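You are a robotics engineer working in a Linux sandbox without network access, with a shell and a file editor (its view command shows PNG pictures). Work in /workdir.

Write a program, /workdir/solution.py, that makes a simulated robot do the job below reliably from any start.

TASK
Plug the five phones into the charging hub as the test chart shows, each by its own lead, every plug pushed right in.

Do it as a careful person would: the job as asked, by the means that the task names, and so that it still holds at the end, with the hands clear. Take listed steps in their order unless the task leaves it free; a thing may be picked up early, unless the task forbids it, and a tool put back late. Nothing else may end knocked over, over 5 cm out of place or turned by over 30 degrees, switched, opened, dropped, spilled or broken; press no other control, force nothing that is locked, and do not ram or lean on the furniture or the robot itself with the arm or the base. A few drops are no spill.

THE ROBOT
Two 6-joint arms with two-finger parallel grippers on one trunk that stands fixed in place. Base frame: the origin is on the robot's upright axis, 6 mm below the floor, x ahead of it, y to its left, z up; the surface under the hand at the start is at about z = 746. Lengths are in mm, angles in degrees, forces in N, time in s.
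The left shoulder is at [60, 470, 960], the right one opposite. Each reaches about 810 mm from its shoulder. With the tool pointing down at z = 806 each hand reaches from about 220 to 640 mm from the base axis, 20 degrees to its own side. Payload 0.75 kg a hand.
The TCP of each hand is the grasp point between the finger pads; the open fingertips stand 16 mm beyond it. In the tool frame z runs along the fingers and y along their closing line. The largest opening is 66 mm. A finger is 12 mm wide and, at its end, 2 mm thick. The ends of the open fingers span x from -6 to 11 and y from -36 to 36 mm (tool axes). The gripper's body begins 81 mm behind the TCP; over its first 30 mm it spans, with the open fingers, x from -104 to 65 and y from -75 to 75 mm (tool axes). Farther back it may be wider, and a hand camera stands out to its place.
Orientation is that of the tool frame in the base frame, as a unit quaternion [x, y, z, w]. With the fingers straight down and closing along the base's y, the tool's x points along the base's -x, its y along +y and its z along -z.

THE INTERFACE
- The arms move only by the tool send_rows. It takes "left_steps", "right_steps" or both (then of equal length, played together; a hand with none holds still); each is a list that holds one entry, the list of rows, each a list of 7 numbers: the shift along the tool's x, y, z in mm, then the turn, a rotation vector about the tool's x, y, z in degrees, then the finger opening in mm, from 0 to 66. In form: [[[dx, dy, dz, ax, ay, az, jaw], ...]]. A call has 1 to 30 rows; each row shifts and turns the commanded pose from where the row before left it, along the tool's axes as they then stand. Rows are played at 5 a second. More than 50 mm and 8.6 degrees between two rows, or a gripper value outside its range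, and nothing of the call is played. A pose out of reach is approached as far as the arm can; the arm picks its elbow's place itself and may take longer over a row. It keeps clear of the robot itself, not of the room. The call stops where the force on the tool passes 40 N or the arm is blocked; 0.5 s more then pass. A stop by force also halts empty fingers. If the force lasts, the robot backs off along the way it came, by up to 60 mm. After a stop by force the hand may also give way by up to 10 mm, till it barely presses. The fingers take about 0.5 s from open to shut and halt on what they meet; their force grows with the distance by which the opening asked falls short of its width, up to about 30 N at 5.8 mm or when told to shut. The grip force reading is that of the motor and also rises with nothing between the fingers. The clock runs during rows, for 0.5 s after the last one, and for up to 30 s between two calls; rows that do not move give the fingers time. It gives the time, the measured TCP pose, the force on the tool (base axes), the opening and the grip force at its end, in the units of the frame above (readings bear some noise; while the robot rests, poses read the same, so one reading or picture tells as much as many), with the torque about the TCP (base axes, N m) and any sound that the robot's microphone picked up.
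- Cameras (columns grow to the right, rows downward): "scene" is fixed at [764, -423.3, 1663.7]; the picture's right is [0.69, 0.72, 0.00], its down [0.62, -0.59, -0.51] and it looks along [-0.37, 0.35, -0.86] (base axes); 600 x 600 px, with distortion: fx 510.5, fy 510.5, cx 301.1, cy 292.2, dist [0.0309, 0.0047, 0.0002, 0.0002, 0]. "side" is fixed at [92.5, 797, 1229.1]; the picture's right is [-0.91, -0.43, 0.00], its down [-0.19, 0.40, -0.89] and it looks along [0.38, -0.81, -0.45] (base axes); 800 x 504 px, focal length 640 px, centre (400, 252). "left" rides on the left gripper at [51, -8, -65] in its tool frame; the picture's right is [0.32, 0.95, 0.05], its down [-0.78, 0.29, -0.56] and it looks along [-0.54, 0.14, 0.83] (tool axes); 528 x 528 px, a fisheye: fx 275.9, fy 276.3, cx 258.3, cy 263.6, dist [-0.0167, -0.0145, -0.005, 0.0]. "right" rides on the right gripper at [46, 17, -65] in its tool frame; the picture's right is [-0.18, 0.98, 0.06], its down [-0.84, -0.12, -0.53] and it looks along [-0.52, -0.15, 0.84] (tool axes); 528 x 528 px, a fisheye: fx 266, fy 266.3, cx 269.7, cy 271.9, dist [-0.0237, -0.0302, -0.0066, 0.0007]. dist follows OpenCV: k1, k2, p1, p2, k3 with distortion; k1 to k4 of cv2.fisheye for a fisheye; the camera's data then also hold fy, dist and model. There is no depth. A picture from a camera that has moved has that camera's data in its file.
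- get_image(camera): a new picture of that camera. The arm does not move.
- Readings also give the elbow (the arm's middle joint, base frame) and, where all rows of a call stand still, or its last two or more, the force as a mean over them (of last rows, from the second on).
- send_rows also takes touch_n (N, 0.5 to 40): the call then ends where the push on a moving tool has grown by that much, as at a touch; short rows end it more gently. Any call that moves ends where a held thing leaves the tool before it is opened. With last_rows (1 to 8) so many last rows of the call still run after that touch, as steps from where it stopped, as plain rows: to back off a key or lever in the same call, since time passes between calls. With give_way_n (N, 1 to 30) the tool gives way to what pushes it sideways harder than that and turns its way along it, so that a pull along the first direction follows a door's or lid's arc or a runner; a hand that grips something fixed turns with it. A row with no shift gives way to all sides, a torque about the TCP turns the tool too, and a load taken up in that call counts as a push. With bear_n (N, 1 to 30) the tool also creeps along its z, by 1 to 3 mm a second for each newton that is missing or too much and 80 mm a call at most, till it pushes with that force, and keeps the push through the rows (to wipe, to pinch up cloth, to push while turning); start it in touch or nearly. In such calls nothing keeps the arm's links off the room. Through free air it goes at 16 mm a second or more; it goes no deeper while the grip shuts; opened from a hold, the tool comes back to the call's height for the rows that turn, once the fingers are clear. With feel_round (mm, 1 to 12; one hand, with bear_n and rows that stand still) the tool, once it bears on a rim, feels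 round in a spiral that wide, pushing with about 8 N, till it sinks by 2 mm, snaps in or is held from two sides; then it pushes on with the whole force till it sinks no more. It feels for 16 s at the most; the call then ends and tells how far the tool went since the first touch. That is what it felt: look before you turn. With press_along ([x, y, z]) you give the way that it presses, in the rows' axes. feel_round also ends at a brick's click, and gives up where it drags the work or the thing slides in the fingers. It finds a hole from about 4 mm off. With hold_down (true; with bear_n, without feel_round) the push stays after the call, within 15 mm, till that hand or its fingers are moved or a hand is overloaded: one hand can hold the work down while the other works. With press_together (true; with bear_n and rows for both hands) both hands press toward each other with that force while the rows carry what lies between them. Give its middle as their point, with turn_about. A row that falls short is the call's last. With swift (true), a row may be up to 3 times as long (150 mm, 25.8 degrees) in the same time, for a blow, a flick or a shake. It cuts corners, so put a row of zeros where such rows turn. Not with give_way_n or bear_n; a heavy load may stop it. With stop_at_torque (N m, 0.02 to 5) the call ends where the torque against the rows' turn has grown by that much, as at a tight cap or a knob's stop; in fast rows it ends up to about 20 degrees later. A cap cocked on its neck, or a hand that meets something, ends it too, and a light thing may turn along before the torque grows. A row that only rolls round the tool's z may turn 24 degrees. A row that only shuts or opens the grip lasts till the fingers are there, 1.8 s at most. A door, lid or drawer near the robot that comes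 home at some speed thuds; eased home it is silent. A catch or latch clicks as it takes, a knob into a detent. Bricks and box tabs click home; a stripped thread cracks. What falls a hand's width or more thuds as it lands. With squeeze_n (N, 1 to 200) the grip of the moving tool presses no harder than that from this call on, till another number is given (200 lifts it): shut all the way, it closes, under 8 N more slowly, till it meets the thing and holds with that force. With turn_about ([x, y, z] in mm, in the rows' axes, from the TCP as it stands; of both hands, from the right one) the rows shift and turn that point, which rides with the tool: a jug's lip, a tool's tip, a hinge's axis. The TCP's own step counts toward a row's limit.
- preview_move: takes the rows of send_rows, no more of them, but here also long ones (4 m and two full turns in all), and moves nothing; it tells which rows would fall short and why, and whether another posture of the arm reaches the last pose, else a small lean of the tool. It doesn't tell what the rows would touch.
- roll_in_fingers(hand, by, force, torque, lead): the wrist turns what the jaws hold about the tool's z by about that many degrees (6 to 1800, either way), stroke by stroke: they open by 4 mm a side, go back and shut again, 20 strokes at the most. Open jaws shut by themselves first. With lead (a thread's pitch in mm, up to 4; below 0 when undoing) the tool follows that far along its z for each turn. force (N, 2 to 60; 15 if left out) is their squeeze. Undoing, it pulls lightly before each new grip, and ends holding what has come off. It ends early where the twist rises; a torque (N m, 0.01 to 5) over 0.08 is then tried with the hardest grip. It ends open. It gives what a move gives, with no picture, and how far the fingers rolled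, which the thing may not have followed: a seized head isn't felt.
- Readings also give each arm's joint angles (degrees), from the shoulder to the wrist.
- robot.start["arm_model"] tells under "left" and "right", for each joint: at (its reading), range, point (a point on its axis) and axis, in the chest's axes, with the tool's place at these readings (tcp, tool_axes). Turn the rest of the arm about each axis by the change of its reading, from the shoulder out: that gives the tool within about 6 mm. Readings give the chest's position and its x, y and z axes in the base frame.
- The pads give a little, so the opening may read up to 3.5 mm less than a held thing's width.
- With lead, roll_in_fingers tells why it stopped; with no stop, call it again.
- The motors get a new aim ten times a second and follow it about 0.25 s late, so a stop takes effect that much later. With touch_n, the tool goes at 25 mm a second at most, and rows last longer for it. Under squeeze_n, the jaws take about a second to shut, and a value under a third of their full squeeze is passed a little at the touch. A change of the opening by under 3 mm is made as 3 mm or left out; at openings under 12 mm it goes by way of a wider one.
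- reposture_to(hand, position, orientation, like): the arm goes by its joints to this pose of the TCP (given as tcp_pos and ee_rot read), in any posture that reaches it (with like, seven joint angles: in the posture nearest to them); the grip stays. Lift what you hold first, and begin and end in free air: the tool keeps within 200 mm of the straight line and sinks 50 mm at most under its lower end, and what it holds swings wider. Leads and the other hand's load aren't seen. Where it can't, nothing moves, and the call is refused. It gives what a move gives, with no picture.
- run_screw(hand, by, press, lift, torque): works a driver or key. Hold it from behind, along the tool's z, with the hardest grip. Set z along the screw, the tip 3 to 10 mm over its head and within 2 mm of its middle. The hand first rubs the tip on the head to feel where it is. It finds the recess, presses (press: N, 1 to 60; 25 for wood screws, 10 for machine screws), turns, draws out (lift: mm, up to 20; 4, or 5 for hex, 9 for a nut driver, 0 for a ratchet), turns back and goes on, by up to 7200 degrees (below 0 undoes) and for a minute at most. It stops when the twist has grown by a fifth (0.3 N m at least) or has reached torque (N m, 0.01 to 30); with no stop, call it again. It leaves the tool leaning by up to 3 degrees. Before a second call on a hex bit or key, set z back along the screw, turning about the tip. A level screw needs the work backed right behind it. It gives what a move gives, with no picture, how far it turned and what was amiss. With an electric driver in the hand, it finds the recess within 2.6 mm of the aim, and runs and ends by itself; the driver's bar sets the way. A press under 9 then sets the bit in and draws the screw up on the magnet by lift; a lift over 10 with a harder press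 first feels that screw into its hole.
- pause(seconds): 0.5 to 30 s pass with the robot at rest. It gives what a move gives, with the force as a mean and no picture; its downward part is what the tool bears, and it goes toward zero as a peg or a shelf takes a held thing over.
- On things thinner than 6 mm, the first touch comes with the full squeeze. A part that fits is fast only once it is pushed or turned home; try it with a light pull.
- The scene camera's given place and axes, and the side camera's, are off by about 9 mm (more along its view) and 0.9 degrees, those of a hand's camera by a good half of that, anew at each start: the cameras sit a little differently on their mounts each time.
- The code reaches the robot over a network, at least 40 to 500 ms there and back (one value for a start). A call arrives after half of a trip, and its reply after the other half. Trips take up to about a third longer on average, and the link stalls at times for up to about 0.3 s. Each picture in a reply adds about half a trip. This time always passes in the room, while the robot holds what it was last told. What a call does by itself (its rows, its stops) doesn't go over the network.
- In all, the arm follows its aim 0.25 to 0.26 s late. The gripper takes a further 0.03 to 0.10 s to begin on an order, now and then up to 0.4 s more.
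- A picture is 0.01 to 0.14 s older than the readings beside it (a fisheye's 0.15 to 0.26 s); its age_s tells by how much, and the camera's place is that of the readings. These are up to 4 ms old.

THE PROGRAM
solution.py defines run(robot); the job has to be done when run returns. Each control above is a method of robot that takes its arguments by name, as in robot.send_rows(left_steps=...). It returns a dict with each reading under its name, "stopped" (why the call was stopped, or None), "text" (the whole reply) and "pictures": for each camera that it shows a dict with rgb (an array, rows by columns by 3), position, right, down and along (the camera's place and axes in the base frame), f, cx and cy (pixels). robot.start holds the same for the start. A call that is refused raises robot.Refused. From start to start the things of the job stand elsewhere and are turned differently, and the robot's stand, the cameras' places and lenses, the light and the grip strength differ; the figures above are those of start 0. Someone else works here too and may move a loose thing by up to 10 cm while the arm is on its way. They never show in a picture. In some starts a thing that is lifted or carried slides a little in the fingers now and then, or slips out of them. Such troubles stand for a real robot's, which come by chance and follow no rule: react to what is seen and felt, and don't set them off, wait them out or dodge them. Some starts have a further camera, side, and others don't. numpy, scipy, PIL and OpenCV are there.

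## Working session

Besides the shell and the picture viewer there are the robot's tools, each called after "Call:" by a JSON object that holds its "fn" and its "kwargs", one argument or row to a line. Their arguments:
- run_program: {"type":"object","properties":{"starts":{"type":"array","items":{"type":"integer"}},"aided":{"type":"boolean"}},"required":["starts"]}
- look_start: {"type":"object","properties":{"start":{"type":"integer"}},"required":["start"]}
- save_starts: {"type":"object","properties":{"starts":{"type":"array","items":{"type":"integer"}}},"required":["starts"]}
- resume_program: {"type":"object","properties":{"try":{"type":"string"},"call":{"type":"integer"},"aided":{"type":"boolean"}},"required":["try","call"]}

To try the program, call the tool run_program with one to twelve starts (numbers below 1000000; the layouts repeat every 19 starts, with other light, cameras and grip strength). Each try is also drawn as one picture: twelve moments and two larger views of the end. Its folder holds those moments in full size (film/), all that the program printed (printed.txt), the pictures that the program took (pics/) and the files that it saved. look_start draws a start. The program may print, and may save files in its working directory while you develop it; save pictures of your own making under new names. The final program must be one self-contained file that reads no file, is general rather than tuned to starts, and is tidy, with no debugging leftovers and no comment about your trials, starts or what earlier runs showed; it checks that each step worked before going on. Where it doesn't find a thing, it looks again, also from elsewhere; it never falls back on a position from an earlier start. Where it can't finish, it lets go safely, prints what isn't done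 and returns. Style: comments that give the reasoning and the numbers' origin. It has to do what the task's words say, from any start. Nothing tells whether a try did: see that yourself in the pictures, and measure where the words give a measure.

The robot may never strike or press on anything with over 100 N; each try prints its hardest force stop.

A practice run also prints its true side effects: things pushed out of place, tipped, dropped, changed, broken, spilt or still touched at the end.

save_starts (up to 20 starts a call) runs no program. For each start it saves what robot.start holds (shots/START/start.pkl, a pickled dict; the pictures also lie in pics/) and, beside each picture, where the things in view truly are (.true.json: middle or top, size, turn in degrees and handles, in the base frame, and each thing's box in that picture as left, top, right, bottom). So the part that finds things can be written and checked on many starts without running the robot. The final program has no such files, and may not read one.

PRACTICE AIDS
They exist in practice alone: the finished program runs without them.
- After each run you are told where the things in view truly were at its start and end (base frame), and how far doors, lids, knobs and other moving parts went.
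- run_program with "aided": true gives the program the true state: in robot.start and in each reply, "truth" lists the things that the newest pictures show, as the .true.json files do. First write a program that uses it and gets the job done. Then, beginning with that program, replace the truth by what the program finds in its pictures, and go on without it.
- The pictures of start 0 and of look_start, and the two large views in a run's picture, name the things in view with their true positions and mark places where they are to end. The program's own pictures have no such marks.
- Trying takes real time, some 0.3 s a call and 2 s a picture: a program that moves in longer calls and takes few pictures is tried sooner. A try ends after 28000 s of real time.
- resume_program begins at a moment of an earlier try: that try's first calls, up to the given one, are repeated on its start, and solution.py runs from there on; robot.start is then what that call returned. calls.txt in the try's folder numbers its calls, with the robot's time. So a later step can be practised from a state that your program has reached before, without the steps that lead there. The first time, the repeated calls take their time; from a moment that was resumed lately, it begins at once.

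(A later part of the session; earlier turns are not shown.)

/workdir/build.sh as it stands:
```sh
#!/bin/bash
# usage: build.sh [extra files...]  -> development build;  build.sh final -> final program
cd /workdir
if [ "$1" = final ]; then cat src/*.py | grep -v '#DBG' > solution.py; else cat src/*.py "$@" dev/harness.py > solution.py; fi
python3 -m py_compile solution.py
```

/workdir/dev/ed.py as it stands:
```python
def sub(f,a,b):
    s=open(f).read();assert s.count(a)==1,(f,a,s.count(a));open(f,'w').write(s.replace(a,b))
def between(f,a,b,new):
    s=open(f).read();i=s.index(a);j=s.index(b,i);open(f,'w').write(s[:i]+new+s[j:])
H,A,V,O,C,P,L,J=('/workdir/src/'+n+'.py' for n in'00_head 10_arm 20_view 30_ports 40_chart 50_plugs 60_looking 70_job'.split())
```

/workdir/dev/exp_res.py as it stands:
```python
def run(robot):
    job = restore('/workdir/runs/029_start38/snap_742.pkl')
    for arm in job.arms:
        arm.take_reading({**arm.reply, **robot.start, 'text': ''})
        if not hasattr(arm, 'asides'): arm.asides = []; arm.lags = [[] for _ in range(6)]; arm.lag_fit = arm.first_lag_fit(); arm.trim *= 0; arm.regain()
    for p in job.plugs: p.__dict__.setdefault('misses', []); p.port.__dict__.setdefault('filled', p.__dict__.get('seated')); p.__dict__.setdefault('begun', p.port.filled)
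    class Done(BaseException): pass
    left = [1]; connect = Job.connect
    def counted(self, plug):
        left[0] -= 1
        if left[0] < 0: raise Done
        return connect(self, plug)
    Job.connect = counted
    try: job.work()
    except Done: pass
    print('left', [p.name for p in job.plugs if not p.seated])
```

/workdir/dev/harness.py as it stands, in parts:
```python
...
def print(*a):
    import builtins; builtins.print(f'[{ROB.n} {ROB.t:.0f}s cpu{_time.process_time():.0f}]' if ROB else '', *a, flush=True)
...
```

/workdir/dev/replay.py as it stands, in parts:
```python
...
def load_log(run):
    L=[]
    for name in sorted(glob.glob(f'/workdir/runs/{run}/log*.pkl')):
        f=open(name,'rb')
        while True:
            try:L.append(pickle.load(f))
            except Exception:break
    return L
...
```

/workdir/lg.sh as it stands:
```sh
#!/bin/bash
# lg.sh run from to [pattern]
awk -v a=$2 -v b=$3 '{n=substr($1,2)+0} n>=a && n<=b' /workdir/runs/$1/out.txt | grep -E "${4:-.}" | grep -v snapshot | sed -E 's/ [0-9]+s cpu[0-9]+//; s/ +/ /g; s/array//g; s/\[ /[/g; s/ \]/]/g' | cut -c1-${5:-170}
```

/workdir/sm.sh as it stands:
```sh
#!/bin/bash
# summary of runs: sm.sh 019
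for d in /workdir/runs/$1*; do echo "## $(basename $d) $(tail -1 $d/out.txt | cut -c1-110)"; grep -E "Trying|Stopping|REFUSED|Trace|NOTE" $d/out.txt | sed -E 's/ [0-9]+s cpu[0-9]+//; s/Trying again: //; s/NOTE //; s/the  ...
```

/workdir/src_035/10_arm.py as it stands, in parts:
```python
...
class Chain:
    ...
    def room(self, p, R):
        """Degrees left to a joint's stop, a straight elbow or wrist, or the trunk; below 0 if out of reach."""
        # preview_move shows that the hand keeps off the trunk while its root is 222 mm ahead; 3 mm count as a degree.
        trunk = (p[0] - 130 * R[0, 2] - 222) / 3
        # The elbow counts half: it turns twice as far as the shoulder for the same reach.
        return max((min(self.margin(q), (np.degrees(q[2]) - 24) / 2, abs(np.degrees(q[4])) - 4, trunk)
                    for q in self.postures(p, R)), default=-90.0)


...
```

```bash
cd /workdir/dev && sed -n 255,268p ../src/70_job.py && cat > t70.py <<'EOF'
from replay import *
from scipy.spatial.transform import Rotation as Rot
L=load_log('035_start59')
for n in range(193,203):
    k,kw,o=L[n]
    if isinstance(o,str) or 'left_tcp_pos' not in o: print(n,k);continue
    p=np.array(o['left_tcp_pos']);R=Rot.from_quat(o['left_ee_rot']).as_matrix()
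    print(n,k,p,R[:,2],'root',p-130*R[:,2],o['left_joint angles'],len(kw.get('left_steps',[[]])[0]))
print(L[197][1])
EOF
python3 t70.py; cd ..; ./lg.sh 035_start60 198 250 "pick|shut|fit|NOTE|Try|push|lined" 150
```

```text
            # Rolled, the lower finger needs room to open.
            p, R = hold.tool_pose(centre + UP * (8 if roll else 1), heading(yaw) @ turn([np.radians(roll), 0, 0]))
            # The stiff cable may turn the plug once it is let go, so the next grasp needs some leeway.
            if self.clearance(p, R, 30) > 4 and hold.arm.chain.room(p, R) > 3 and any(
                    all(self.merit(*self.grasp(arm, plug.shape, centre, yaw + turned, lean)) > 0.8
                        for turned in (-0.35, 0.35)) for arm, lean in takers):
                yield centre, yaw, p, R

    def fetching_grasp(self, plug):
        """The best of all grasps that can bring the plug to a resting place; None if there is none."""
        options = []
        # Rolled by more than this, the upper fingertip would pass over the plug.
        for arm, lean, twist, flip, roll in itertools.product(
                self.arms, (45, 40, 30, 20, 10, 0, -10, -20, -30), (0, 13, -13, 26, -26), (0, 180), (0, 11, -11)):
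193 send_rows [337.4 292.5 794.1] [ 0.18  0.49 -0.85] root [314.19 228.21 904.68] [48.8, 26.2, 0.0, 116.6, -32.6, 58.4, 145.5] 6
194 send_rows [308.5 -60.8 815.2] [ 0.15 -0.47 -0.87] root [289.18   0.64 928.13] [63.4, 39.6, 0.0, 83.6, 9.5, 27.8, -23.8] 30
195 get_image
196 send_rows [274.3 -65.7 768.7] [ 0.34 -0.4  -0.85] root [230.51 -13.57 879.44] [72.1, 44.0, 0.0, 86.6, -30.7, 22.7, 42.3] 15
197 send_rows [274.3 -65.4 766.8] [ 0.34 -0.4  -0.85] root [230.58 -13.57 877.71] [72.1, 44.2, 0.0, 86.6, -31.0, 22.6, 42.6] 3
198 reposture_to [273.5 -65.4 766.3] [ 0.33 -0.4  -0.85] root [230.1  -13.56 877.34] [72.1, 44.2, 0.0, 86.6, -30.3, 22.6, 41.7] 0
199 send_rows [ 277.5 -150.8  813.6] [ 0.16 -0.47 -0.87] root [256.37 -89.29 926.16] [70.6, 53.5, 0.0, 56.8, 0.4, 39.7, -8.9] 14
200 get_image
201 send_rows [ 338.5 -121.1  765.7] [ 0.16 -0.47 -0.87] root [317.9  -59.48 878.3 ] [63.6, 57.5, 0.0, 58.5, 6.9, 34.5, -20.6] 11
202 send_rows [ 338.8 -122.2  755.3] [ 0.16 -0.47 -0.87] root [318.29 -60.75 868.01] [63.6, 59.0, 0.0, 57.7, 7.0, 33.8, -20.6] 3
{'left_steps': [[[3.3, -0.5, 5.0, 0.06, 0.04, 0.01, 0.0], [3.5, -0.5, 4.6, 0.08, 0.06, -0.01, 0.0], [-0.0, 0.0, 0.0, -0.0, 0.0, 0.0, 0.0]]]}
[198] NOTE put down the wide yellow plug [290. -120. 748.44] -75 0 1.0
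[209] pick right gaps 6.0 6.0 hue [1. 1.] z [0.52 0. -0.86] q [62. 49. 73. -12. 89. 164.]
[213] shut [-0.52 -1.98 -0.23] 15.2
[216] fit [1.86, 1.86, 1.86, 1.81] [-0.85 -0.26 -0.19] [1.29 -4.08 -1.49]
[216] Trying again: the wide yellow plug cannot be made out between the fingers.
[218] NOTE put down the wide yellow plug [530. -330. 748.44] -25 0 0.99
[228] pick right gaps 6.0 6.0 hue [1. 1.] z [0.33 -0. -0.95] q [26. 36. 93. -27. 46. 82.]
[232] shut [0.38 0.39 -0.54] 15.2
[235] fit [4.22, 4.16, 4.19, 4.16] [-0.9 0.13 -0.16] [0.22 1.64 -1.59]
[237] lined [-2.79 -1.39 -0.68]
[239] lined [-3.16 -0.97 -0.56]
[240] push 0 [-2.84 0.82 -0.96] [-6.36 -3.43 2.7] 15.2
[241] push 3 [-2.49 -0.76 -1.94] [-9.8 -4.48 2.2] 15.2
[242] push 6 [-2.05 -1.56 -2.2] [-13.4 -6.52 1.8] 15.2
[243] push 9 [0.15 -3.9 -3.58] [-16.46 -5.59 0.2] 15.2
[243] NOTE missed the wide yellow plug [-0.59 0.] [0.15 -3.9 -3.58]
[248] fit [4.29, 4.29, 4.29, 4.29] [-0.15 0.1 -0.04] [-0.07 0.43 -0.53]
[250] lined [-2.74 -0.7 0.49]
```

```bash
cd /workdir/dev && cat pics.py | head -30; python3 pics.py 4 0.75 264 035_start60 209 216 235 248; cd ..; ./lg.sh 035_start60 250 265 "fit|NOTE|Try|push|lined" 150
```

```text
# usage: pics.py cols scale crop run n n n run n n ...
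from replay import *
cols,sc,crop=int(sys.argv[1]),float(sys.argv[2]),int(sys.argv[3])
ims=[];lab=[]
for a in sys.argv[4:]:
    if 'start' in a:L=load_log(a);run=a;continue
    ns=[int(a)] if '-' not in a else [n for n in range(int(a.split('-')[0]),min(len(L),int(a.split('-')[1])+1)) if L[n][0]=='get_image']
    for n in ns:
        k,kw,o=L[n];p=unpack(o)['pictures'][kw['camera']];im=p['rgb'][:,:,::-1].copy()
        if kw['camera'] in('left','right'):
            im=cv2.rotate(im,cv2.ROTATE_180);im=im[264-crop:264+crop,264-crop:264+crop]
        ims.append(np.clip(255*(im/255.)**0.75,0,255).astype(np.uint8));lab.append(f'{run.replace("start","")}:{n}')
mont(ims,cols,'/workdir/v/a.png',sc,lab)
[250] lined [-2.74 -0.7 0.49]
[251] push 0 [0.8 -0.96 0.82] [-4.19 -4.22 2.2] 15.2
[252] push 3 [2.79 -0.23 0.87] [-4.33 -2.81 1.2] 15.2
[253] push 6 [3.45 0.07 0.73] [-7.48 -1.68 -0.6] 15.2
[254] push 9 [4.86 0.29 0.81] [-11.05 -3.22 2.9] 15.2
[255] push 12 [6.58 0.11 0.56] [-14.53 -2.77 0.7] 15.2
[256] push 15 [9.06 0.24 0.61] [-17.18 -1.35 3.2] 15.2
[257] push 18 [8.95 0.44 0.59] [-21.18 -3.68 1.4] 15.2
```

View /workdir/v/a.png

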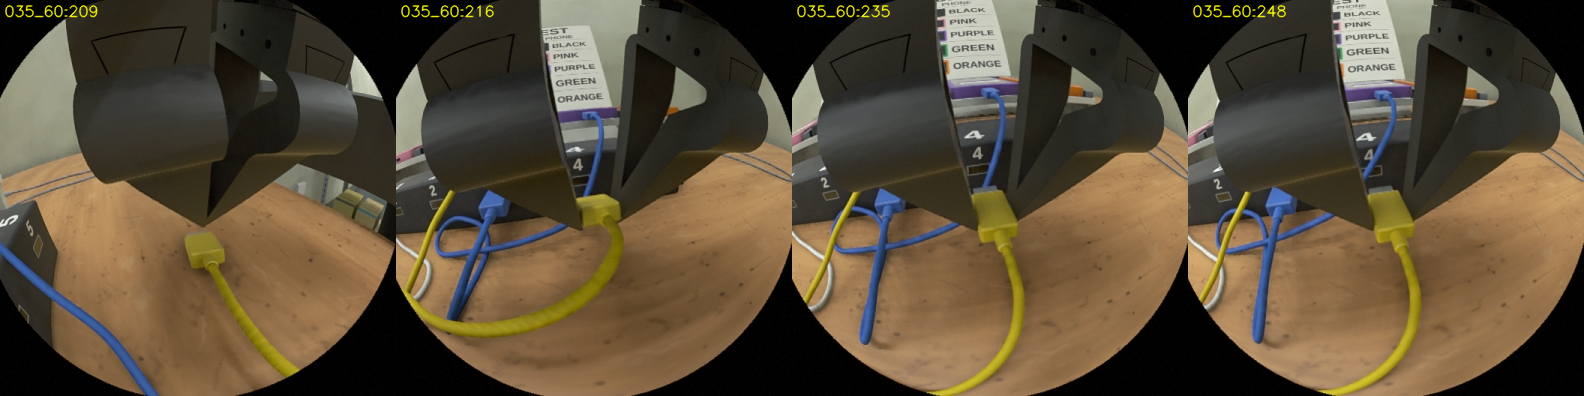

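```bash
cd /workdir/dev && python3 - <<'EOF'
from ed import *
sub(A,'''its root is 222 mm ahead''','''its root is 228 mm ahead''')
sub(A,'''130 * R[0, 2] - 222)''','''130 * R[0, 2] - 228)''')
EOF
cd .. && ./build.sh && rm runs/035_start{44,55,56,57,58,61,63}/snap_*
```

```text
(no output)
```

Call:
{"fn": "run_program", "kwargs": {
  "starts": [64,65,66,67,68,69,70,71,72,73,74,76]
}}

```text
start 64: the program ran to its end; ended at 952 s after 461 calls; force stops 0; side effects: none; picture: runs/036_start64/film.png
truly, at the start (base frame, mm): red test lead middle [337.0, 349.0, 735.0]; wide red plug middle [422.0, 450.0, 738.0], turned -57.0 degrees; slim red plug middle [443.0, 414.0, 737.0], turned -57.0 degrees; white test lead middle [403.0, 443.0, 737.0]; wide white plug middle [524.0, 404.0, 738.0], turned -117.0 degrees; slim white plug middle [504.0, 367.0, 737.0], turned -117.0 degrees; blue test lead middle [369.0, -239.0, 735.0]; wide blue plug middle [398.0, -129.0, 738.0], turned -49.0 degrees; slim blue plug middle [472.0, -139.0, 737.0], turned -27.0 degrees; yellow test lead middle [432.0, 526.0, 735.0]; wide yellow plug middle [551.0, 481.0, 738.0], turned -102.0 degrees; slim yellow plug middle [541.0, 464.0, 737.0], turned -120.0 degrees; grey test lead middle [571.0, -256.0, 735.0]; wide grey plug middle [709.0, -286.0, 738.0], turned -122.0 degrees; slim grey plug middle [653.0, -337.0, 737.0], turned -92.0 degrees; purple phone middle [574.0, -1.0, 802.0], turned -86.0 degrees
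truly, at the end (base frame, mm): red test lead middle [333.0, 160.0, 761.0]; wide red plug middle [413.0, 185.0, 758.0], turned -87.0 degrees; slim red plug middle [481.0, 162.0, 802.0], turned -86.0 degrees; white test lead middle [344.0, 206.0, 759.0]; wide white plug middle [417.0, 130.0, 758.0], turned -87.0 degrees; slim white plug middle [476.0, 246.0, 802.0], turned -86.0 degrees; blue test lead middle [346.0, -5.0, 756.0]; wide blue plug middle [420.0, 74.0, 758.0], turned -86.0 degrees; slim blue plug middle [492.0, -6.0, 802.0], turned -86.0 degrees; yellow test lead middle [346.0, 55.0, 757.0]; wide yellow plug middle [424.0, 18.0, 759.0], turned -87.0 degrees; slim yellow plug middle [486.0, 78.0, 802.0], turned -86.0 degrees; grey test lead middle [359.0, -118.0, 757.0]; wide grey plug middle [428.0, -38.0, 758.0], turned -86.0 degrees; slim grey plug middle [497.0, -92.0, 803.0], turned -82.0 degrees; pink phone middle [559.0, 252.0, 802.0], turned -86.0 degrees

start 65: the program ran to its end; ended at 967 s after 469 calls; force stops 0; side effects: none; picture: runs/036_start65/film.png
truly, at the start (base frame, mm): red test lead middle [509.0, 164.0, 746.0]; wide red plug middle [599.0, 205.0, 748.0], turned -68.0 degrees; slim red plug middle [661.0, 129.0, 747.0], turned -82.0 degrees; white test lead middle [286.0, 65.0, 745.0]; wide white plug middle [386.0, 168.0, 748.0], turned -38.0 degrees; slim white plug middle [398.0, 67.0, 747.0], turned -42.0 degrees; blue test lead middle [330.0, -425.0, 747.0]; wide blue plug middle [426.0, -398.0, 748.0], turned -132.0 degrees; slim blue plug middle [471.0, -436.0, 748.0], turned -101.0 degrees; yellow test lead middle [454.0, 262.0, 747.0]; wide yellow plug middle [596.0, 317.0, 748.0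], turned -80.0 degrees; slim yellow plug middle [543.0, 235.0, 748.0], turned -37.0 degrees; grey test lead middle [422.0, -527.0, 746.0]; wide grey plug middle [554.0, -494.0, 748.0], turned -83.0 degrees; slim grey plug middle [542.0, -548.0, 747.0], turned -88.0 degrees; purple phone middle [565.0, -270.0, 814.0], turned -97.0 degrees
truly, at the end (base frame, mm): red test lead middle [379.0, -15.0, 768.0]; wide red plug middle [440.0, -56.0, 769.0], turned -97.0 degrees; slim red plug middle [501.0, -90.0, 814.0], turned -97.0 degrees; white test lead middle [375.0, -16.0, 768.0]; wide white plug middle [433.0, -112.0, 769.0], turned -97.0 degrees; slim white plug middle [511.0, -5.0, 814.0], turned -97.0 degrees; blue test lead middle [350.0, -256.0, 766.0]; wide blue plug middle [427.0, -167.0, 769.0], turned -97.0 degrees; slim blue plug middle [481.0, -260.0, 814.0], turned -97.0 degrees; yellow test lead middle [348.0, -190.0, 767.0]; wide yellow plug middle [420.0, -223.0, 769.0], turned -97.0 degrees; slim yellow plug middle [491.0, -175.0, 814.0], turned -97.0 degrees; grey test lead middle [329.0, -338.0, 767.0]; wide grey plug middle [414.0, -278.0, 768.0], turned -96.0 degrees; slim grey plug middle [471.0, -345.0, 814.0], turned -97.0 degrees; orange phone middle [555.0, -355.0, 814.0], turned -97.0 degrees

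start 66: the program ran to its end; ended at 1034 s after 467 calls; force stops 0; side effects: none; picture: runs/036_start66/film.png
truly, at the start (base frame, mm): red test lead middle [295.0, 427.0, 740.0]; wide red plug middle [414.0, 368.0, 742.0], turned -134.0 degrees; slim red plug middle [380.0, 340.0, 741.0], turned -134.0 degrees; white test lead middle [409.0, 228.0, 740.0]; wide white plug middle [518.0, 271.0, 742.0], turned -101.0 degrees; slim white plug middle [545.0, 220.0, 741.0], turned -81.0 degrees; blue test lead middle [339.0, -173.0, 740.0]; wide blue plug middle [398.0, -262.0, 742.0], turned -117.0 degrees; slim blue plug middle [439.0, -257.0, 741.0], turned -139.0 degrees; yellow test lead middle [606.0, 363.0, 740.0]; wide yellow plug middle [700.0, 270.0, 742.0], turned -165.0 degrees; slim yellow plug middle [598.0, 223.0, 741.0], turned -171.0 degrees; grey test lead middle [467.0, -401.0, 740.0]; wide grey plug middle [593.0, -340.0, 742.0], turned -84.0 degrees; slim grey plug middle [585.0, -430.0, 741.0], turned -63.0 degrees; pink phone middle [579.0, 121.0, 804.0], turned -89.0 degrees
truly, at the end (base frame, mm): red test lead middle [365.0, 1.0, 763.0]; wide red plug middle [432.0, 64.0, 761.0], turned -90.0 degrees; slim red plug middle [500.0, 39.0, 803.0], turned -89.0 degrees; white test lead middle [367.0, 101.0, 761.0]; wide white plug middle [433.0, 11.0, 761.0], turned -90.0 degrees; slim white plug middle [499.0, 120.0, 803.0], turned -89.0 degrees; blue test lead middle [417.0, -35.0, 757.0]; wide blue plug middle [433.0, -42.0, 761.0], turned -89.0 degrees; slim blue plug middle [502.0, -122.0, 804.0], turned -90.0 degrees; yellow test lead middle [361.0, -71.0, 757.0]; wide yellow plug middle [434.0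, -96.0, 761.0], turned -90.0 degrees; slim yellow plug middle [501.0, -42.0, 804.0], turned -89.0 degrees; grey test lead middle [362.0, -219.0, 759.0]; wide grey plug middle [435.0, -149.0, 761.0], turned -89.0 degrees; slim grey plug middle [503.0, -204.0, 803.0], turned -89.0 degrees; orange phone middle [583.0, -202.0, 804.0], turned -89.0 degrees

start 67: the program ran to its end; ended at 1174 s after 542 calls; force stops 0; side effects: none; picture: runs/036_start67/film.png
truly, at the start (base frame, mm): red test lead middle [511.0, 338.0, 740.0]; wide red plug middle [599.0, 396.0, 743.0], turned -66.0 degrees; slim red plug middle [659.0, 350.0, 742.0], turned -66.0 degrees; white test lead middle [319.0, 300.0, 742.0]; wide white plug middle [390.0, 254.0, 743.0], turned -92.0 degrees; slim white plug middle [417.0, 207.0, 742.0], turned -142.0 degrees; blue test lead middle [365.0, -265.0, 741.0]; wide blue plug middle [470.0, -191.0, 743.0], turned -64.0 degrees; slim blue plug middle [487.0, -230.0, 742.0], turned -65.0 degrees; yellow test lead middle [286.0, 574.0, 740.0]; wide yellow plug middle [390.0, 550.0, 743.0], turned -152.0 degrees; slim yellow plug middle [363.0, 454.0, 742.0], turned -172.0 degrees; grey test lead middle [426.0, -307.0, 741.0]; wide grey plug middle [555.0, -313.0, 743.0], turned -102.0 degrees; slim grey plug middle [545.0, -354.0, 742.0], turned -102.0 degrees; purple phone middle [608.0, -16.0, 806.0], turned -85.0 degrees
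truly, at the end (base frame, mm): red test lead middle [377.0, 191.0, 763.0]; wide red plug middle [442.0, 164.0, 763.0], turned -85.0 degrees; slim red plug middle [512.0, 142.0, 806.0], turned -85.0 degrees; white test lead middle [373.0, 186.0, 762.0]; wide white plug middle [447.0, 109.0, 763.0], turned -85.0 degrees; slim white plug middle [504.0, 225.0, 806.0], turned -86.0 degrees; blue test lead middle [399.0, -43.0, 754.0]; wide blue plug middle [452.0, 53.0, 763.0], turned -84.0 degrees; slim blue plug middle [527.0, -24.0, 806.0], turned -85.0 degrees; yellow test lead middle [385.0, 1.0, 760.0]; wide yellow plug middle [458.0, -3.0, 763.0], turned -85.0 degrees; slim yellow plug middle [519.0, 59.0, 806.0], turned -85.0 degrees; grey test lead middle [441.0, -76.0, 762.0]; wide grey plug middle [463.0, -59.0, 763.0], turned -85.0 degrees; pink phone middle [586.0, 232.0, 806.0], turned -85.0 degrees

start 68: the program ran to its end; ended at 1188 s after 492 calls; force stops 0; side effects: none; picture: runs/036_start68/film.png
truly, at the start (base frame, mm): red test lead middle [549.0, 295.0, 750.0]; wide red plug middle [674.0, 304.0, 752.0], turned -56.0 degrees; slim red plug middle [665.0, 264.0, 751.0], turned -120.0 degrees; white test lead middle [353.0, 297.0, 750.0]; wide white plug middle [489.0, 337.0, 752.0], turned -94.0 degrees; slim white plug middle [460.0, 207.0, 751.0], turned -112.0 degrees; blue test lead middle [334.0, -150.0, 752.0]; wide blue plug middle [470.0, -176.0, 753.0], turned -104.0 degrees; slim blue plug middle [429.0, -177.0, 751.0], turned -57.0 degrees; yellow test lead middle [361.0, 464.0, 750.0]; wide yellow plug middle [435.0, 541.0, 752.0], turned -85.0 degrees; slim yellow plug middle [512.0, 457.0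, 751.0], turned -109.0 degrees; grey test lead middle [502.0, -253.0, 750.0]; wide grey plug middle [598.0, -227.0, 752.0], turned -122.0 degrees; slim grey plug middle [640.0, -303.0, 751.0], turned -117.0 degrees; purple phone middle [582.0, -58.0, 818.0], turned -88.0 degrees
truly, at the end (base frame, mm): red test lead middle [358.0, 159.0, 773.0]; wide red plug middle [427.0, 136.0, 772.0], turned -89.0 degrees; slim red plug middle [493.0, 112.0, 817.0], turned -89.0 degrees; white test lead middle [357.0, 169.0, 773.0]; wide white plug middle [429.0, 80.0, 772.0], turned -90.0 degrees; slim white plug middle [490.0, 198.0, 817.0], turned -88.0 degrees; blue test lead middle [411.0, 30.0, 768.0]; wide blue plug middle [431.0, 24.0, 772.0], turned -88.0 degrees; slim blue plug middle [497.0, -61.0, 818.0], turned -88.0 degrees; yellow test lead middle [363.0, -34.0, 768.0]; wide yellow plug middle [432.0, -31.0, 772.0], turned -89.0 degrees; slim yellow plug middle [495.0, 26.0, 817.0], turned -88.0 degrees; grey test lead middle [363.0, -169.0, 772.0]; wide grey plug middle [434.0, -88.0, 772.0], turned -88.0 degrees; slim grey plug middle [500.0, -146.0, 818.0], turned -88.0 degrees; pink phone middle [575.0, 200.0, 818.0], turned -88.0 degrees

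start 69: the program ran to its end; ended at 917 s after 454 calls; force stops 0; side effects: none; picture: runs/036_start69/film.png
truly, at the start (base frame, mm): red test lead middle [564.0, 362.0, 736.0]; wide red plug middle [665.0, 351.0, 738.0], turned -151.0 degrees; slim red plug middle [677.0, 292.0, 737.0], turned -135.0 degrees; white test lead middle [506.0, 247.0, 736.0]; wide white plug middle [661.0, 231.0, 738.0], turned -111.0 degrees; slim white plug middle [576.0, 209.0, 737.0], turned -63.0 degrees; blue test lead middle [283.0, -116.0, 735.0]; wide blue plug middle [418.0, -132.0, 738.0], turned -101.0 degrees; slim blue plug middle [347.0, -219.0, 737.0], turned -171.0 degrees; yellow test lead middle [349.0, 421.0, 735.0]; wide yellow plug middle [494.0, 485.0, 738.0], turned -74.0 degrees; slim yellow plug middle [445.0, 363.0, 737.0], turned -74.0 degrees; grey test lead middle [434.0, -406.0, 736.0]; wide grey plug middle [524.0, -343.0, 738.0], turned -66.0 degrees; slim grey plug middle [572.0, -368.0, 737.0], turned -68.0 degrees; purple phone middle [590.0, -139.0, 804.0], turned -95.0 degrees
truly, at the end (base frame, mm): red test lead middle [385.0, 87.0, 755.0]; wide red plug middle [458.0, 71.0, 759.0], turned -96.0 degrees; slim red plug middle [520.0, 39.0, 803.0], turned -95.0 degrees; white test lead middle [391.0, 106.0, 757.0]; wide white plug middle [453.0, 16.0, 758.0], turned -96.0 degrees; slim white plug middle [528.0, 125.0, 803.0], turned -94.0 degrees; blue test lead middle [364.0, -114.0, 757.0]; wide blue plug middle [449.0, -41.0, 758.0], turned -95.0 degrees; slim blue plug middle [506.0, -132.0, 803.0], turned -95.0 degrees; yellow test lead middle [378.0, -92.0, 756.0]; wide yellow plug middle [444.0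, -96.0, 758.0], turned -95.0 degrees; slim yellow plug middle [513.0, -46.0, 803.0], turned -95.0 degrees; grey test lead middle [354.0, -208.0, 757.0]; wide grey plug middle [439.0, -152.0, 758.0], turned -94.0 degrees; slim grey plug middle [498.0, -218.0, 804.0], turned -94.0 degrees; orange phone middle [583.0, -225.0, 804.0], turned -95.0 degrees

start 70: the program ran to its end; ended at 1184 s after 537 calls; force stops 0; side effects: none; picture: runs/036_start70/film.png
truly, at the start (base frame, mm): red test lead middle [297.0, 490.0, 749.0]; wide red plug middle [416.0, 449.0, 751.0], turned -114.0 degrees; slim red plug middle [399.0, 410.0, 750.0], turned -116.0 degrees; white test lead middle [402.0, 362.0, 749.0]; wide white plug middle [526.0, 382.0, 751.0], turned -118.0 degrees; slim white plug middle [526.0, 334.0, 750.0], turned -91.0 degrees; blue test lead middle [472.0, -190.0, 749.0]; wide blue plug middle [573.0, -174.0, 751.0], turned -133.0 degrees; slim blue plug middle [607.0, -230.0, 750.0], turned -109.0 degrees; yellow test lead middle [427.0, 466.0, 749.0]; wide yellow plug middle [535.0, 463.0, 751.0], turned -72.0 degrees; slim yellow plug middle [549.0, 423.0, 750.0], turned -72.0 degrees; grey test lead middle [369.0, -300.0, 749.0]; wide grey plug middle [484.0, -300.0, 751.0], turned -138.0 degrees; slim grey plug middle [485.0, -376.0, 750.0], turned -117.0 degrees; pink phone middle [510.0, 252.0, 817.0], turned -86.0 degrees
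truly, at the end (base frame, mm): red test lead middle [297.0, 158.0, 769.0]; wide red plug middle [368.0, 173.0, 769.0], turned -82.0 degrees; slim red plug middle [431.0, 160.0, 817.0], turned -86.0 degrees; white test lead middle [295.0, 208.0, 770.0]; wide white plug middle [372.0, 123.0, 769.0], turned -88.0 degrees; slim white plug middle [426.0, 246.0, 816.0], turned -86.0 degrees; blue test lead middle [303.0, -18.0, 769.0]; wide blue plug middle [375.0, 71.0, 770.0], turned -87.0 degrees; slim blue plug middle [442.0, -11.0, 817.0], turned -86.0 degrees; yellow test lead middle [324.0, 108.0, 778.0]; wide yellow plug middle [378.0, 19.0, 769.0], turned -87.0 degrees; slim yellow plug middle [437.0, 74.0, 817.0], turned -87.0 degrees; grey test lead middle [315.0, -121.0, 770.0]; wide grey plug middle [382.0, -33.0, 769.0], turned -86.0 degrees; slim grey plug middle [448.0, -98.0, 816.0], turned -86.0 degrees; pink phone middle [511.0, 252.0, 817.0], turned -86.0 degrees

start 71: the program ran to its end; ended at 926 s after 435 calls; force stops 0; side effects: none; picture: runs/036_start71/film.png
truly, at the start (base frame, mm): red test lead middle [354.0, 317.0, 733.0]; wide red plug middle [485.0, 335.0, 734.0], turned -64.0 degrees; slim red plug middle [446.0, 349.0, 734.0], turned -123.0 degrees; white test lead middle [331.0, 202.0, 732.0]; wide white plug middle [459.0, 212.0, 734.0], turned -106.0 degrees; slim white plug middle [435.0, 116.0, 734.0], turned -132.0 degrees; blue test lead middle [346.0, -319.0, 732.0]; wide blue plug middle [502.0, -344.0, 734.0], turned -109.0 degrees; slim blue plug middle [405.0, -332.0, 734.0], turned -53.0 degrees; yellow test lead middle [484.0, 253.0, 733.0]; wide yellow plug middle [640.0, 281.0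, 734.0], turned -84.0 degrees; slim yellow plug middle [554.0, 249.0, 734.0], turned -61.0 degrees; grey test lead middle [341.0, -475.0, 733.0]; wide grey plug middle [436.0, -387.0, 734.0], turned -40.0 degrees; slim grey plug middle [451.0, -441.0, 734.0], turned -71.0 degrees; pink phone middle [552.0, 112.0, 798.0], turned -91.0 degrees
truly, at the end (base frame, mm): red test lead middle [328.0, 9.0, 756.0]; wide red plug middle [405.0, 50.0, 753.0], turned -91.0 degrees; slim red plug middle [469.0, 31.0, 798.0], turned -92.0 degrees; white test lead middle [338.0, 91.0, 753.0]; wide white plug middle [404.0, -1.0, 753.0], turned -92.0 degrees; slim white plug middle [470.0, 114.0, 798.0], turned -91.0 degrees; blue test lead middle [342.0, -135.0, 755.0]; wide blue plug middle [403.0, -52.0, 753.0], turned -91.0 degrees; slim blue plug middle [465.0, -137.0, 798.0], turned -91.0 degrees; yellow test lead middle [328.0, -64.0, 751.0]; wide yellow plug middle [403.0, -103.0, 753.0], turned -91.0 degrees; slim yellow plug middle [467.0, -53.0, 798.0], turned -91.0 degrees; grey test lead middle [323.0, -209.0, 752.0]; wide grey plug middle [402.0, -154.0, 753.0], turned -92.0 degrees; slim grey plug middle [464.0, -220.0, 798.0], turned -91.0 degrees; orange phone middle [546.0, -222.0, 798.0], turned -91.0 degrees

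start 72: the program ran to its end; ended at 859 s after 443 calls; force stops 0; side effects: none; picture: runs/036_start72/film.png
truly, at the start (base frame, mm): red test lead middle [443.0, 334.0, 737.0]; wide red plug middle [569.0, 313.0, 739.0], turned -109.0 degrees; slim red plug middle [554.0, 273.0, 738.0], turned -109.0 degrees; white test lead middle [377.0, 287.0, 738.0]; wide white plug middle [438.0, 222.0, 739.0], turned -146.0 degrees; slim white plug middle [499.0, 214.0, 738.0], turned -134.0 degrees; blue test lead middle [360.0, -279.0, 737.0]; wide blue plug middle [480.0, -246.0, 739.0], turned -77.0 degrees; slim blue plug middle [490.0, -287.0, 738.0], turned -77.0 degrees; yellow test lead middle [358.0, 425.0, 737.0]; wide yellow plug middle [484.0, 438.0, 739.0], turned -100.0 degrees; slim yellow plug middle [482.0, 402.0, 738.0], turned -98.0 degrees; grey test lead middle [307.0, -481.0, 736.0]; wide grey plug middle [442.0, -406.0, 739.0], turned -77.0 degrees; slim grey plug middle [402.0, -524.0, 738.0], turned -39.0 degrees; pink phone middle [545.0, 101.0, 800.0], turned -86.0 degrees
truly, at the end (base frame, mm): red test lead middle [359.0, 87.0, 766.0]; wide red plug middle [401.0, 38.0, 758.0], turned -86.0 degrees; slim red plug middle [471.0, 17.0, 800.0], turned -88.0 degrees; white test lead middle [336.0, 70.0, 753.0]; wide white plug middle [405.0, -16.0, 758.0], turned -86.0 degrees; slim white plug middle [466.0, 96.0, 800.0], turned -86.0 degrees; blue test lead middle [338.0, -151.0, 756.0]; wide blue plug middle [408.0, -70.0, 758.0], turned -85.0 degrees; slim blue plug middle [482.0, -145.0, 800.0], turned -86.0 degrees; yellow test lead middle [340.0, -76.0, 759.0]; wide yellow plug middle [412.0,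 -123.0, 758.0], turned -86.0 degrees; slim yellow plug middle [477.0, -65.0, 800.0], turned -86.0 degrees; grey test lead middle [346.0, -243.0, 758.0]; wide grey plug middle [416.0, -177.0, 758.0], turned -85.0 degrees; slim grey plug middle [488.0, -226.0, 801.0], turned -86.0 degrees; orange phone middle [567.0, -220.0, 800.0], turned -86.0 degrees

start 73: the program ran to its end; ended at 993 s after 462 calls; force stops 0; side effects: none; picture: runs/036_start73/film.png
truly, at the start (base frame, mm): red test lead middle [336.0, 198.0, 750.0]; wide red plug middle [469.0, 235.0, 752.0], turned -89.0 degrees; slim red plug middle [452.0, 180.0, 751.0], turned -76.0 degrees; white test lead middle [419.0, 274.0, 751.0]; wide white plug middle [518.0, 246.0, 752.0], turned -107.0 degrees; slim white plug middle [535.0, 196.0, 751.0], turned -106.0 degrees; blue test lead middle [282.0, -165.0, 750.0]; wide blue plug middle [419.0, -252.0, 752.0], turned -122.0 degrees; slim blue plug middle [291.0, -239.0, 751.0], turned -101.0 degrees; yellow test lead middle [578.0, 326.0, 750.0]; wide yellow plug middle [646.0, 213.0, 752.0], turned -166.0 degrees; slim yellow plug middle [618.0, 221.0, 751.0], turned -125.0 degrees; grey test lead middle [297.0, -317.0, 750.0]; wide grey plug middle [392.0, -334.0, 752.0], turned -56.0 degrees; slim grey plug middle [424.0, -329.0, 751.0], turned -125.0 degrees; purple phone middle [519.0, -167.0, 815.0], turned -96.0 degrees
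truly, at the end (base frame, mm): red test lead middle [314.0, -10.0, 772.0]; wide red plug middle [391.0, 35.0, 771.0], turned -97.0 degrees; slim red plug middle [455.0, 4.0, 814.0], turned -96.0 degrees; white test lead middle [331.0, 77.0, 771.0]; wide white plug middle [386.0, -18.0, 771.0], turned -96.0 degrees; slim white plug middle [463.0, 85.0, 814.0], turned -95.0 degrees; blue test lead middle [295.0, -138.0, 770.0]; wide blue plug middle [381.0, -71.0, 771.0], turned -96.0 degrees; slim blue plug middle [439.0, -159.0, 814.0], turned -96.0 degrees; yellow test lead middle [318.0, -49.0, 772.0]; wide yellow plug middle [376.0, -123.0, 771.0], turned -96.0 degrees; slim yellow plug middle [447.0, -77.0, 814.0], turned -96.0 degrees; grey test lead middle [290.0, -242.0, 770.0]; wide grey plug middle [370.0, -176.0, 772.0], turned -96.0 degrees; slim grey plug middle [431.0, -240.0, 814.0], turned -96.0 degrees; orange phone middle [511.0, -248.0, 815.0], turned -96.0 degrees

start 74: the program ran to its end; ended at 964 s after 430 calls; force stops 0; side effects: none; picture: runs/036_start74/film.png
truly, at the start (base frame, mm): red test lead middle [322.0, 250.0, 749.0]; wide red plug middle [406.0, 328.0, 751.0], turned -29.0 degrees; slim red plug middle [448.0, 296.0, 750.0], turned -49.0 degrees; white test lead middle [292.0, 170.0, 749.0]; wide white plug middle [399.0, 221.0, 751.0], turned -86.0 degrees; slim white plug middle [428.0, 174.0, 750.0], turned -94.0 degrees; blue test lead middle [323.0, -175.0, 749.0]; wide blue plug middle [423.0, -225.0, 751.0], turned -130.0 degrees; slim blue plug middle [408.0, -292.0, 750.0], turned -142.0 degrees; yellow test lead middle [472.0, 425.0, 749.0]; wide yellow plug middle [585.0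, 478.0, 751.0], turned -76.0 degrees; slim yellow plug middle [608.0, 409.0, 750.0], turned -67.0 degrees; grey test lead middle [516.0, -340.0, 749.0]; wide grey plug middle [630.0, -314.0, 751.0], turned -95.0 degrees; slim grey plug middle [652.0, -339.0, 750.0], turned -85.0 degrees; green phone middle [545.0, -14.0, 817.0], turned -89.0 degrees
truly, at the end (base frame, mm): red test lead middle [313.0, 70.0, 772.0]; wide red plug middle [395.0, 95.0, 771.0], turned -89.0 degrees; slim red plug middle [460.0, 70.0, 817.0], turned -89.0 degrees; white test lead middle [326.0, 124.0, 770.0]; wide white plug middle [396.0, 39.0, 771.0], turned -89.0 degrees; slim white plug middle [459.0, 156.0, 816.0], turned -89.0 degrees; blue test lead middle [317.0, -93.0, 770.0]; wide blue plug middle [396.0, -16.0, 771.0], turned -89.0 degrees; slim blue plug middle [462.0, -102.0, 816.0], turned -89.0 degrees; yellow test lead middle [336.0, 9.0, 772.0]; wide yellow plug middle [397.0, -72.0, 771.0], turned -90.0 degrees; slim yellow plug middle [461.0, -16.0, 816.0], turned -89.0 degrees; grey test lead middle [327.0, -208.0, 770.0]; wide grey plug middle [398.0, -128.0, 771.0], turned -89.0 degrees; slim grey plug middle [463.0, -187.0, 817.0], turned -89.0 degrees; orange phone middle [548.0, -186.0, 817.0], turned -89.0 degrees

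start 76: the program ran to its end; ended at 1040 s after 492 calls; force stops 0; side effects: none; picture: runs/036_start76/film.png
truly, at the start (base frame, mm): red test lead middle [470.0, 300.0, 749.0]; wide red plug middle [592.0, 390.0, 750.0], turned -76.0 degrees; slim red plug middle [546.0, 339.0, 750.0], turned -24.0 degrees; white test lead middle [299.0, 282.0, 751.0]; wide white plug middle [405.0, 209.0, 750.0], turned -137.0 degrees; slim white plug middle [379.0, 200.0, 750.0], turned -152.0 degrees; blue test lead middle [403.0, -213.0, 749.0]; wide blue plug middle [539.0, -276.0, 750.0], turned -122.0 degrees; slim blue plug middle [429.0, -325.0, 750.0], turned -165.0 degrees; yellow test lead middle [343.0, 326.0, 749.0]; wide yellow plug middle [398.0, 385.0, 750.0], turned -91.0 degrees; slim yellow plug middle [464.0, 407.0, 750.0], turned -70.0 degrees; grey test lead middle [608.0, -371.0, 748.0]; wide grey plug middle [649.0, -277.0, 750.0], turned -61.0 degrees; slim grey plug middle [724.0, -282.0, 750.0], turned -41.0 degrees; purple phone middle [578.0, -120.0, 813.0], turned -84.0 degrees
truly, at the end (base frame, mm): red test lead middle [337.0, 43.0, 769.0]; wide red plug middle [414.0, 46.0, 770.0], turned -85.0 degrees; slim red plug middle [483.0, 32.0, 812.0], turned -84.0 degrees; white test lead middle [349.0, 36.0, 772.0]; wide white plug middle [420.0, -4.0, 769.0], turned -85.0 degrees; slim white plug middle [474.0, 112.0, 812.0], turned -83.0 degrees; blue test lead middle [375.0, -90.0, 766.0]; wide blue plug middle [425.0, -55.0, 769.0], turned -85.0 degrees; slim blue plug middle [500.0, -129.0, 812.0], turned 96.0 degrees; yellow test lead middle [354.0, -35.0, 769.0]; wide yellow plug middle [431.0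, -106.0, 769.0], turned -85.0 degrees; slim yellow plug middle [491.0, -49.0, 812.0], turned 96.0 degrees; grey test lead middle [373.0, -240.0, 769.0]; wide grey plug middle [436.0, -157.0, 769.0], turned -85.0 degrees; slim grey plug middle [508.0, -209.0, 813.0], turned -84.0 degrees; orange phone middle [587.0, -201.0, 813.0], turned -84.0 degrees
```

```bash
cd /workdir && ./sm.sh 036 40 | grep -v "put down\|crossing"; grep -h "gap the" runs/036_start64/out.txt | grep "slim grey"; grep -h "gap the" runs/036_start70/out.txt | grep "wide red";  grep -h "gap the" runs/036_start67/out.txt | grep "slim grey"
```

```text
## 036_start64 [461 952s cpu68] All five phones are plugged in as the chart shows.
[188] blocked [4.05 1.78 7.94] [-9.1 -0.5 14.8]
[190] slim yellow is hemmed in.
[350] missed slim grey [-0.76 0. ] [1.99 0.51 -0.44]
## 036_start65 [469 967s cpu86] All five phones are plugged in as the chart shows.
## 036_start66 [467 1033s cpu84] All five phones are plugged in as the chart shows.
[262] left STOP: held thing left tool; commanded pose is now measured on
## 036_start67 [542 1173s cpu97] All five phones are plugged in as the chart shows.
[261] haul wide white [497.84 230.68 743.14] [439.43 211.34 743.14] 15 [
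[320] haul wide white [497.84 230.68 743.14] [423.43 189.34 743.14] 30 [
[328] wide white was not found.
[480] check slim yellow False [np.float64(1.5853738493456324), np.float6
[498] missed slim yellow [0.04 -0.12] [ 6.99 -1.54 -0.17]
## 036_start68 [492 1188s cpu77] All five phones are plugged in as the chart shows.
[401] haul slim red [671.17 267.92 753.39] [510.53 321.76 753.39] 0 [374
## 036_start69 [454 917s cpu79] All five phones are plugged in as the chart shows.
## 036_start70 [537 1184s cpu81] All five phones are plugged in as the chart shows.
[400] slim red has shifted in fingers.
## 036_start71 [435 926s cpu79] All five phones are plugged in as the chart shows.
## 036_start72 [443 858s cpu85] All five phones are plugged in as the chart shows.
## 036_start73 [462 993s cpu88] All five phones are plugged in as the chart shows.
[332] missed slim grey [-0.66 0. ] [-1.97 1.28 -3.64]
## 036_start74 [430 963s cpu71] All five phones are plugged in as the chart shows.
[214] missed wide yellow [0.63 0. ] [-1.21 -1.19 -0.98]
## 036_start76 [492 1040s cpu76] All five phones are plugged in as the chart shows.
[438 903s cpu62] gap the slim grey plug [-0.81  0.36  0.  ]
[534 1175s cpu81] gap the wide red plug [0.6  1.04 0.  ]
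[460 990s cpu82] gap the slim grey plug [ 0.87 -0.38  0.  ]
[521 1128s cpu92] gap the slim grey plug [ 0.84 -0.1   0.  ]
```

```bash
cd /workdir && cat res.sh; ./lg.sh 036_start67 470 525 "slim yellow|push|ROBOT" 110; grep -n "=====" runs/036_start67/out.txt | cut -c1-70
```

```text
#!/bin/bash
# usage: res.sh run call [plugs to attempt]  -> builds a solution that resumes from that snapshot
cat > /workdir/dev/exp_res.py <<EOT
def run(robot):
    job = restore('/workdir/runs/$1/snap_$2.pkl')
    for arm in job.arms:
        arm.take_reading({**arm.reply, **robot.start, 'text': ''})
        if not hasattr(arm, 'asides'): arm.asides = []; arm.lags = [[] for _ in range(6)]; arm.lag_fit = arm.first_lag_fit(); arm.trim *= 0; arm.regain()
    for p in job.plugs: p.__dict__.setdefault('misses', []); p.port.__dict__.setdefault('filled', p.__dict__.get('seated')); p.__dict__.setdefault('begun', p.port.filled)
    class Done(BaseException): pass
    left = [${3:-99}]; connect = Job.connect
    def counted(self, plug):
        left[0] -= 1
        if left[0] < 0: raise Done
        return connect(self, plug)
    Job.connect = counted
    try: job.work()
    except Done: pass
    print('left', [p.name for p in job.plugs if not p.seated])
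EOT
/workdir/build.sh dev/exp_res.py
[472] gap the slim yellow plug [1.59 0. 0.]
[474] gap the slim yellow plug [1.08 0.19 0.]
[477] gap the slim yellow plug [1.14 1.04 0.]
[480] gap the slim yellow plug [1.11 0.48 0.]
[480] NOTE check the slim yellow plug False [np.float64(1.5853738493456324), np.float64(1.0793258400372154), n
[488] ===== the slim yellow plug
[494] push 0 [5.61 0.15 -0.12] [0.92 0.23 0.3] 11.0
[495] push 3 [5.58 -0.15 -0.12] [-6.24 4.8 0.9] 11.0
[496] push 6 [5.63 -0.62 -0.32] [-9.41 2.74 3.8] 11.0
[497] push 9 [7.05 -0.96 -0.15] [-13.24 6.45 2.4] 11.0
[498] push 12 [6.99 -1.54 -0.17] [-15.92 4.25 4.6] 11.0
[498] NOTE missed the slim yellow plug [0.04 -0.12] [6.99 -1.54 -0.17]
[500] push -4 [6.89 -0.11 -0.31] [2.7 2.4 3.] 11.0
[501] push -8 [5.95 0.04 -0.17] [7.45 -0.88 3.8] 11.0
[502] push -12 [5.88 0.47 -0.19] [11.33 -1.39 3.1] 11.0
[503] push -17 [6.03 0.97 -0.06] [15.95 1.36 2.5] 11.0
[504] push -23 [2.53 1.14 -0.15] [16.02 0.95 4.6] 11.0
[505] ROBOT: ['heard: pop']
[509] push 0 [0.33 -1.78 0.] [-6.66 7.14 2.] 11.0
[510] push 3 [0.3 -1.97 -0.02] [-8.01 4.04 2.6] 11.0
[511] push 6 [0.27 -2.36 -0.12] [-11.67 3.42 2.5] 11.0
[512] push 9 [0.7 -2.2 -0.11] [-16.58 6.01 4.5] 11.0
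[513] push 12 [4.18 -1.54 0.07] [-16.24 6.49 -0.4] 11.0
[514] ROBOT: ['heard: snap']
[514] push 15 [6.22 -1.7 0.05] [-21.22 5.67 1.5] 11.0
[515] push 18 [6.17 -2.1 0.] [-25.32 5.89 3.] 11.0
15:[114 223s cpu54] ===== the wide blue plug
34:[144 320s cpu56] ===== the slim blue plug
51:[171 375s cpu57] ===== the slim yellow plug
66:[195 430s cpu59] ===== the wide yellow plug
84:[223 490s cpu61] ===== the slim white plug
100:[248 544s cpu62] ===== the wide white plug
134:[328 720s cpu74] ===== the wide white plug
151:[354 773s cpu75] ===== the slim red plug
167:[378 824s cpu77] ===== the wide red plug
184:[406 878s cpu78] ===== the wide grey plug
202:[433 937s cpu80] ===== the slim grey plug
217:[457 986s cpu82] ===== check
246:[488 1058s cpu90] ===== the slim yellow plug
272:[518 1118s cpu91] ===== check
```

```bash
cd /workdir && cat > dev/t71.py <<'EOF'
import re,glob,sys,numpy as np,collections
W=[];B=[]
for f in sorted(sum((glob.glob(f'/workdir/runs/{a}*/out.txt') for a in sys.argv[1:]),[])):
    g=collections.defaultdict(list); n=0; order=[]
    for l in open(f):
        if '===== check' in l: n+=1
        m=re.search(r'===== the (\w+) (\w+)',l)
        if m and n==0: order.append((m.group(1),m.group(2)))
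        m=re.search(r'gap the (\w+) (\w+) plug \[([^\]]*)\]',l)
        if m and n==1: g[m.group(1),m.group(2)].append(float(m.group(3).split()[0]))
    s=f.split('/')[3].replace('start','')
    for kind in('wide','slim'):
        v=[g[kind,c][0] if g[kind,c] else np.nan for c in('red','white','blue','yellow','grey')]
        last=lambda k,c:max(i for i,o in enumerate(order) if o==(k,c))
        s+=' |'+''.join(f'{x:5.1f}'+('*' if last(kind,c)<last('wide' if kind=='slim' else 'slim',c) else ' ') for x,c in zip(v,('red','white','blue','yellow','grey')))
        W+=list(np.array(v)-np.nanmedian(v));B.append(np.nanmedian(v))
    print(s)
print('within',1.48*np.nanmedian(np.abs([w for w in W if w!=0])),'between',np.std(B),np.mean(B[::2]),np.mean(B[1::2]))
EOF
python3 dev/t71.py 035 036
```

```text
035_44 | -0.2  -1.2  -0.1  -0.6  -0.2* | -0.2*  0.1* -0.3* -1.1* -0.7 
035_48 | -0.1  -0.1  -0.4* -0.5  -0.4* | -1.0* -0.2* -0.2  -0.2* -1.3 
035_52 | -0.7* -0.4  -0.3  -0.2  -0.1* | -0.6   0.2*  1.3* -1.1* -0.5 
035_55 | -0.2  -0.7  -0.6*  0.3  -0.0* | -0.8* -0.3* -0.5  -0.8* -0.6 
035_56 | -0.1  -0.1  -0.6* -0.6  -0.2  | -0.8* -0.3* -0.3  -0.8* -0.6*
035_57 | -0.3   0.0  -0.1* -0.0*  0.1* | -0.1* -0.1* -0.9  -1.0  -0.9 
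035_58 | -0.2   0.0  -0.5* -0.6  -0.4* | -0.0* -0.4* -0.3  -0.4* -0.7 
035_59 | -0.1   0.1  -0.2* -0.5  -0.1* | -0.5* -0.2* -1.2   0.1* -1.0 
035_60 | -0.1  -0.1  -0.1  -0.4   0.1* | -0.8* -0.7* -0.6* -0.7* -0.6 
035_61 |  0.1   0.4  -0.2* -0.4   0.1* | -0.1* -0.7* -0.8  -0.6* -1.0 
035_62 |  0.4*  1.2   0.0* -0.1  -0.1* | -0.9  -0.1* -0.2  -0.4*  0.2 
035_63 |  0.0  -0.1  -0.3  -0.7  -0.4* | -0.4* -0.4* -0.6* -0.4* -0.9 
036_64 | -0.4  -0.4  -0.2* -0.5  -0.2* | -0.4* -0.6* -0.1  -0.7* -0.8 
036_65 | -0.9  -0.3  -0.4* -0.2   0.1* | -0.9* -0.4* -0.6  -0.6* -0.7 
036_66 | -0.1   0.1* -0.1  -0.2  -0.6* | -0.3* -0.4  -0.7* -0.9* -0.5 
036_67 | -0.2  -0.6  -0.1* -0.3  -0.3* | -1.1* -0.3* -0.2   1.6*  0.9 
036_68 | -0.1   0.5  -0.3  -0.4  -0.1* | -0.1* -0.2* -0.0*  0.6* -1.2 
036_69 | -0.2   0.3  -0.1* -0.3   0.1* |  0.0* -0.0* -0.3  -0.5* -0.7 
036_70 |  0.6*  0.1  -0.1* -0.1  -0.3* | -0.9  -0.4* -0.2  -0.7* -0.5 
036_71 | -0.2* -0.3  -0.3  -0.3  -0.2* | -0.6  -0.6* -0.3* -1.1* -0.4 
036_72 | -1.0  -0.5* -0.4* -0.3  -0.4* |  0.0* -0.3  -0.5  -1.0* -1.0 
036_73 |  0.0  -0.6  -0.2* -0.5  -0.4  |  0.4* -0.2* -0.2  -1.1* -0.6*
036_74 | -0.2  -0.1  -0.4* -0.2   0.1* | -0.7* -0.3* -0.6  -0.7* -1.2 
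036_76 | -0.5  -0.5  -0.4* -0.2* -0.1* | -0.7*  0.0* -0.8  -0.6  -1.0 
within 0.31079999999999997 between 0.22084581332660325 -0.21791666666666668 -0.4749999999999999
```

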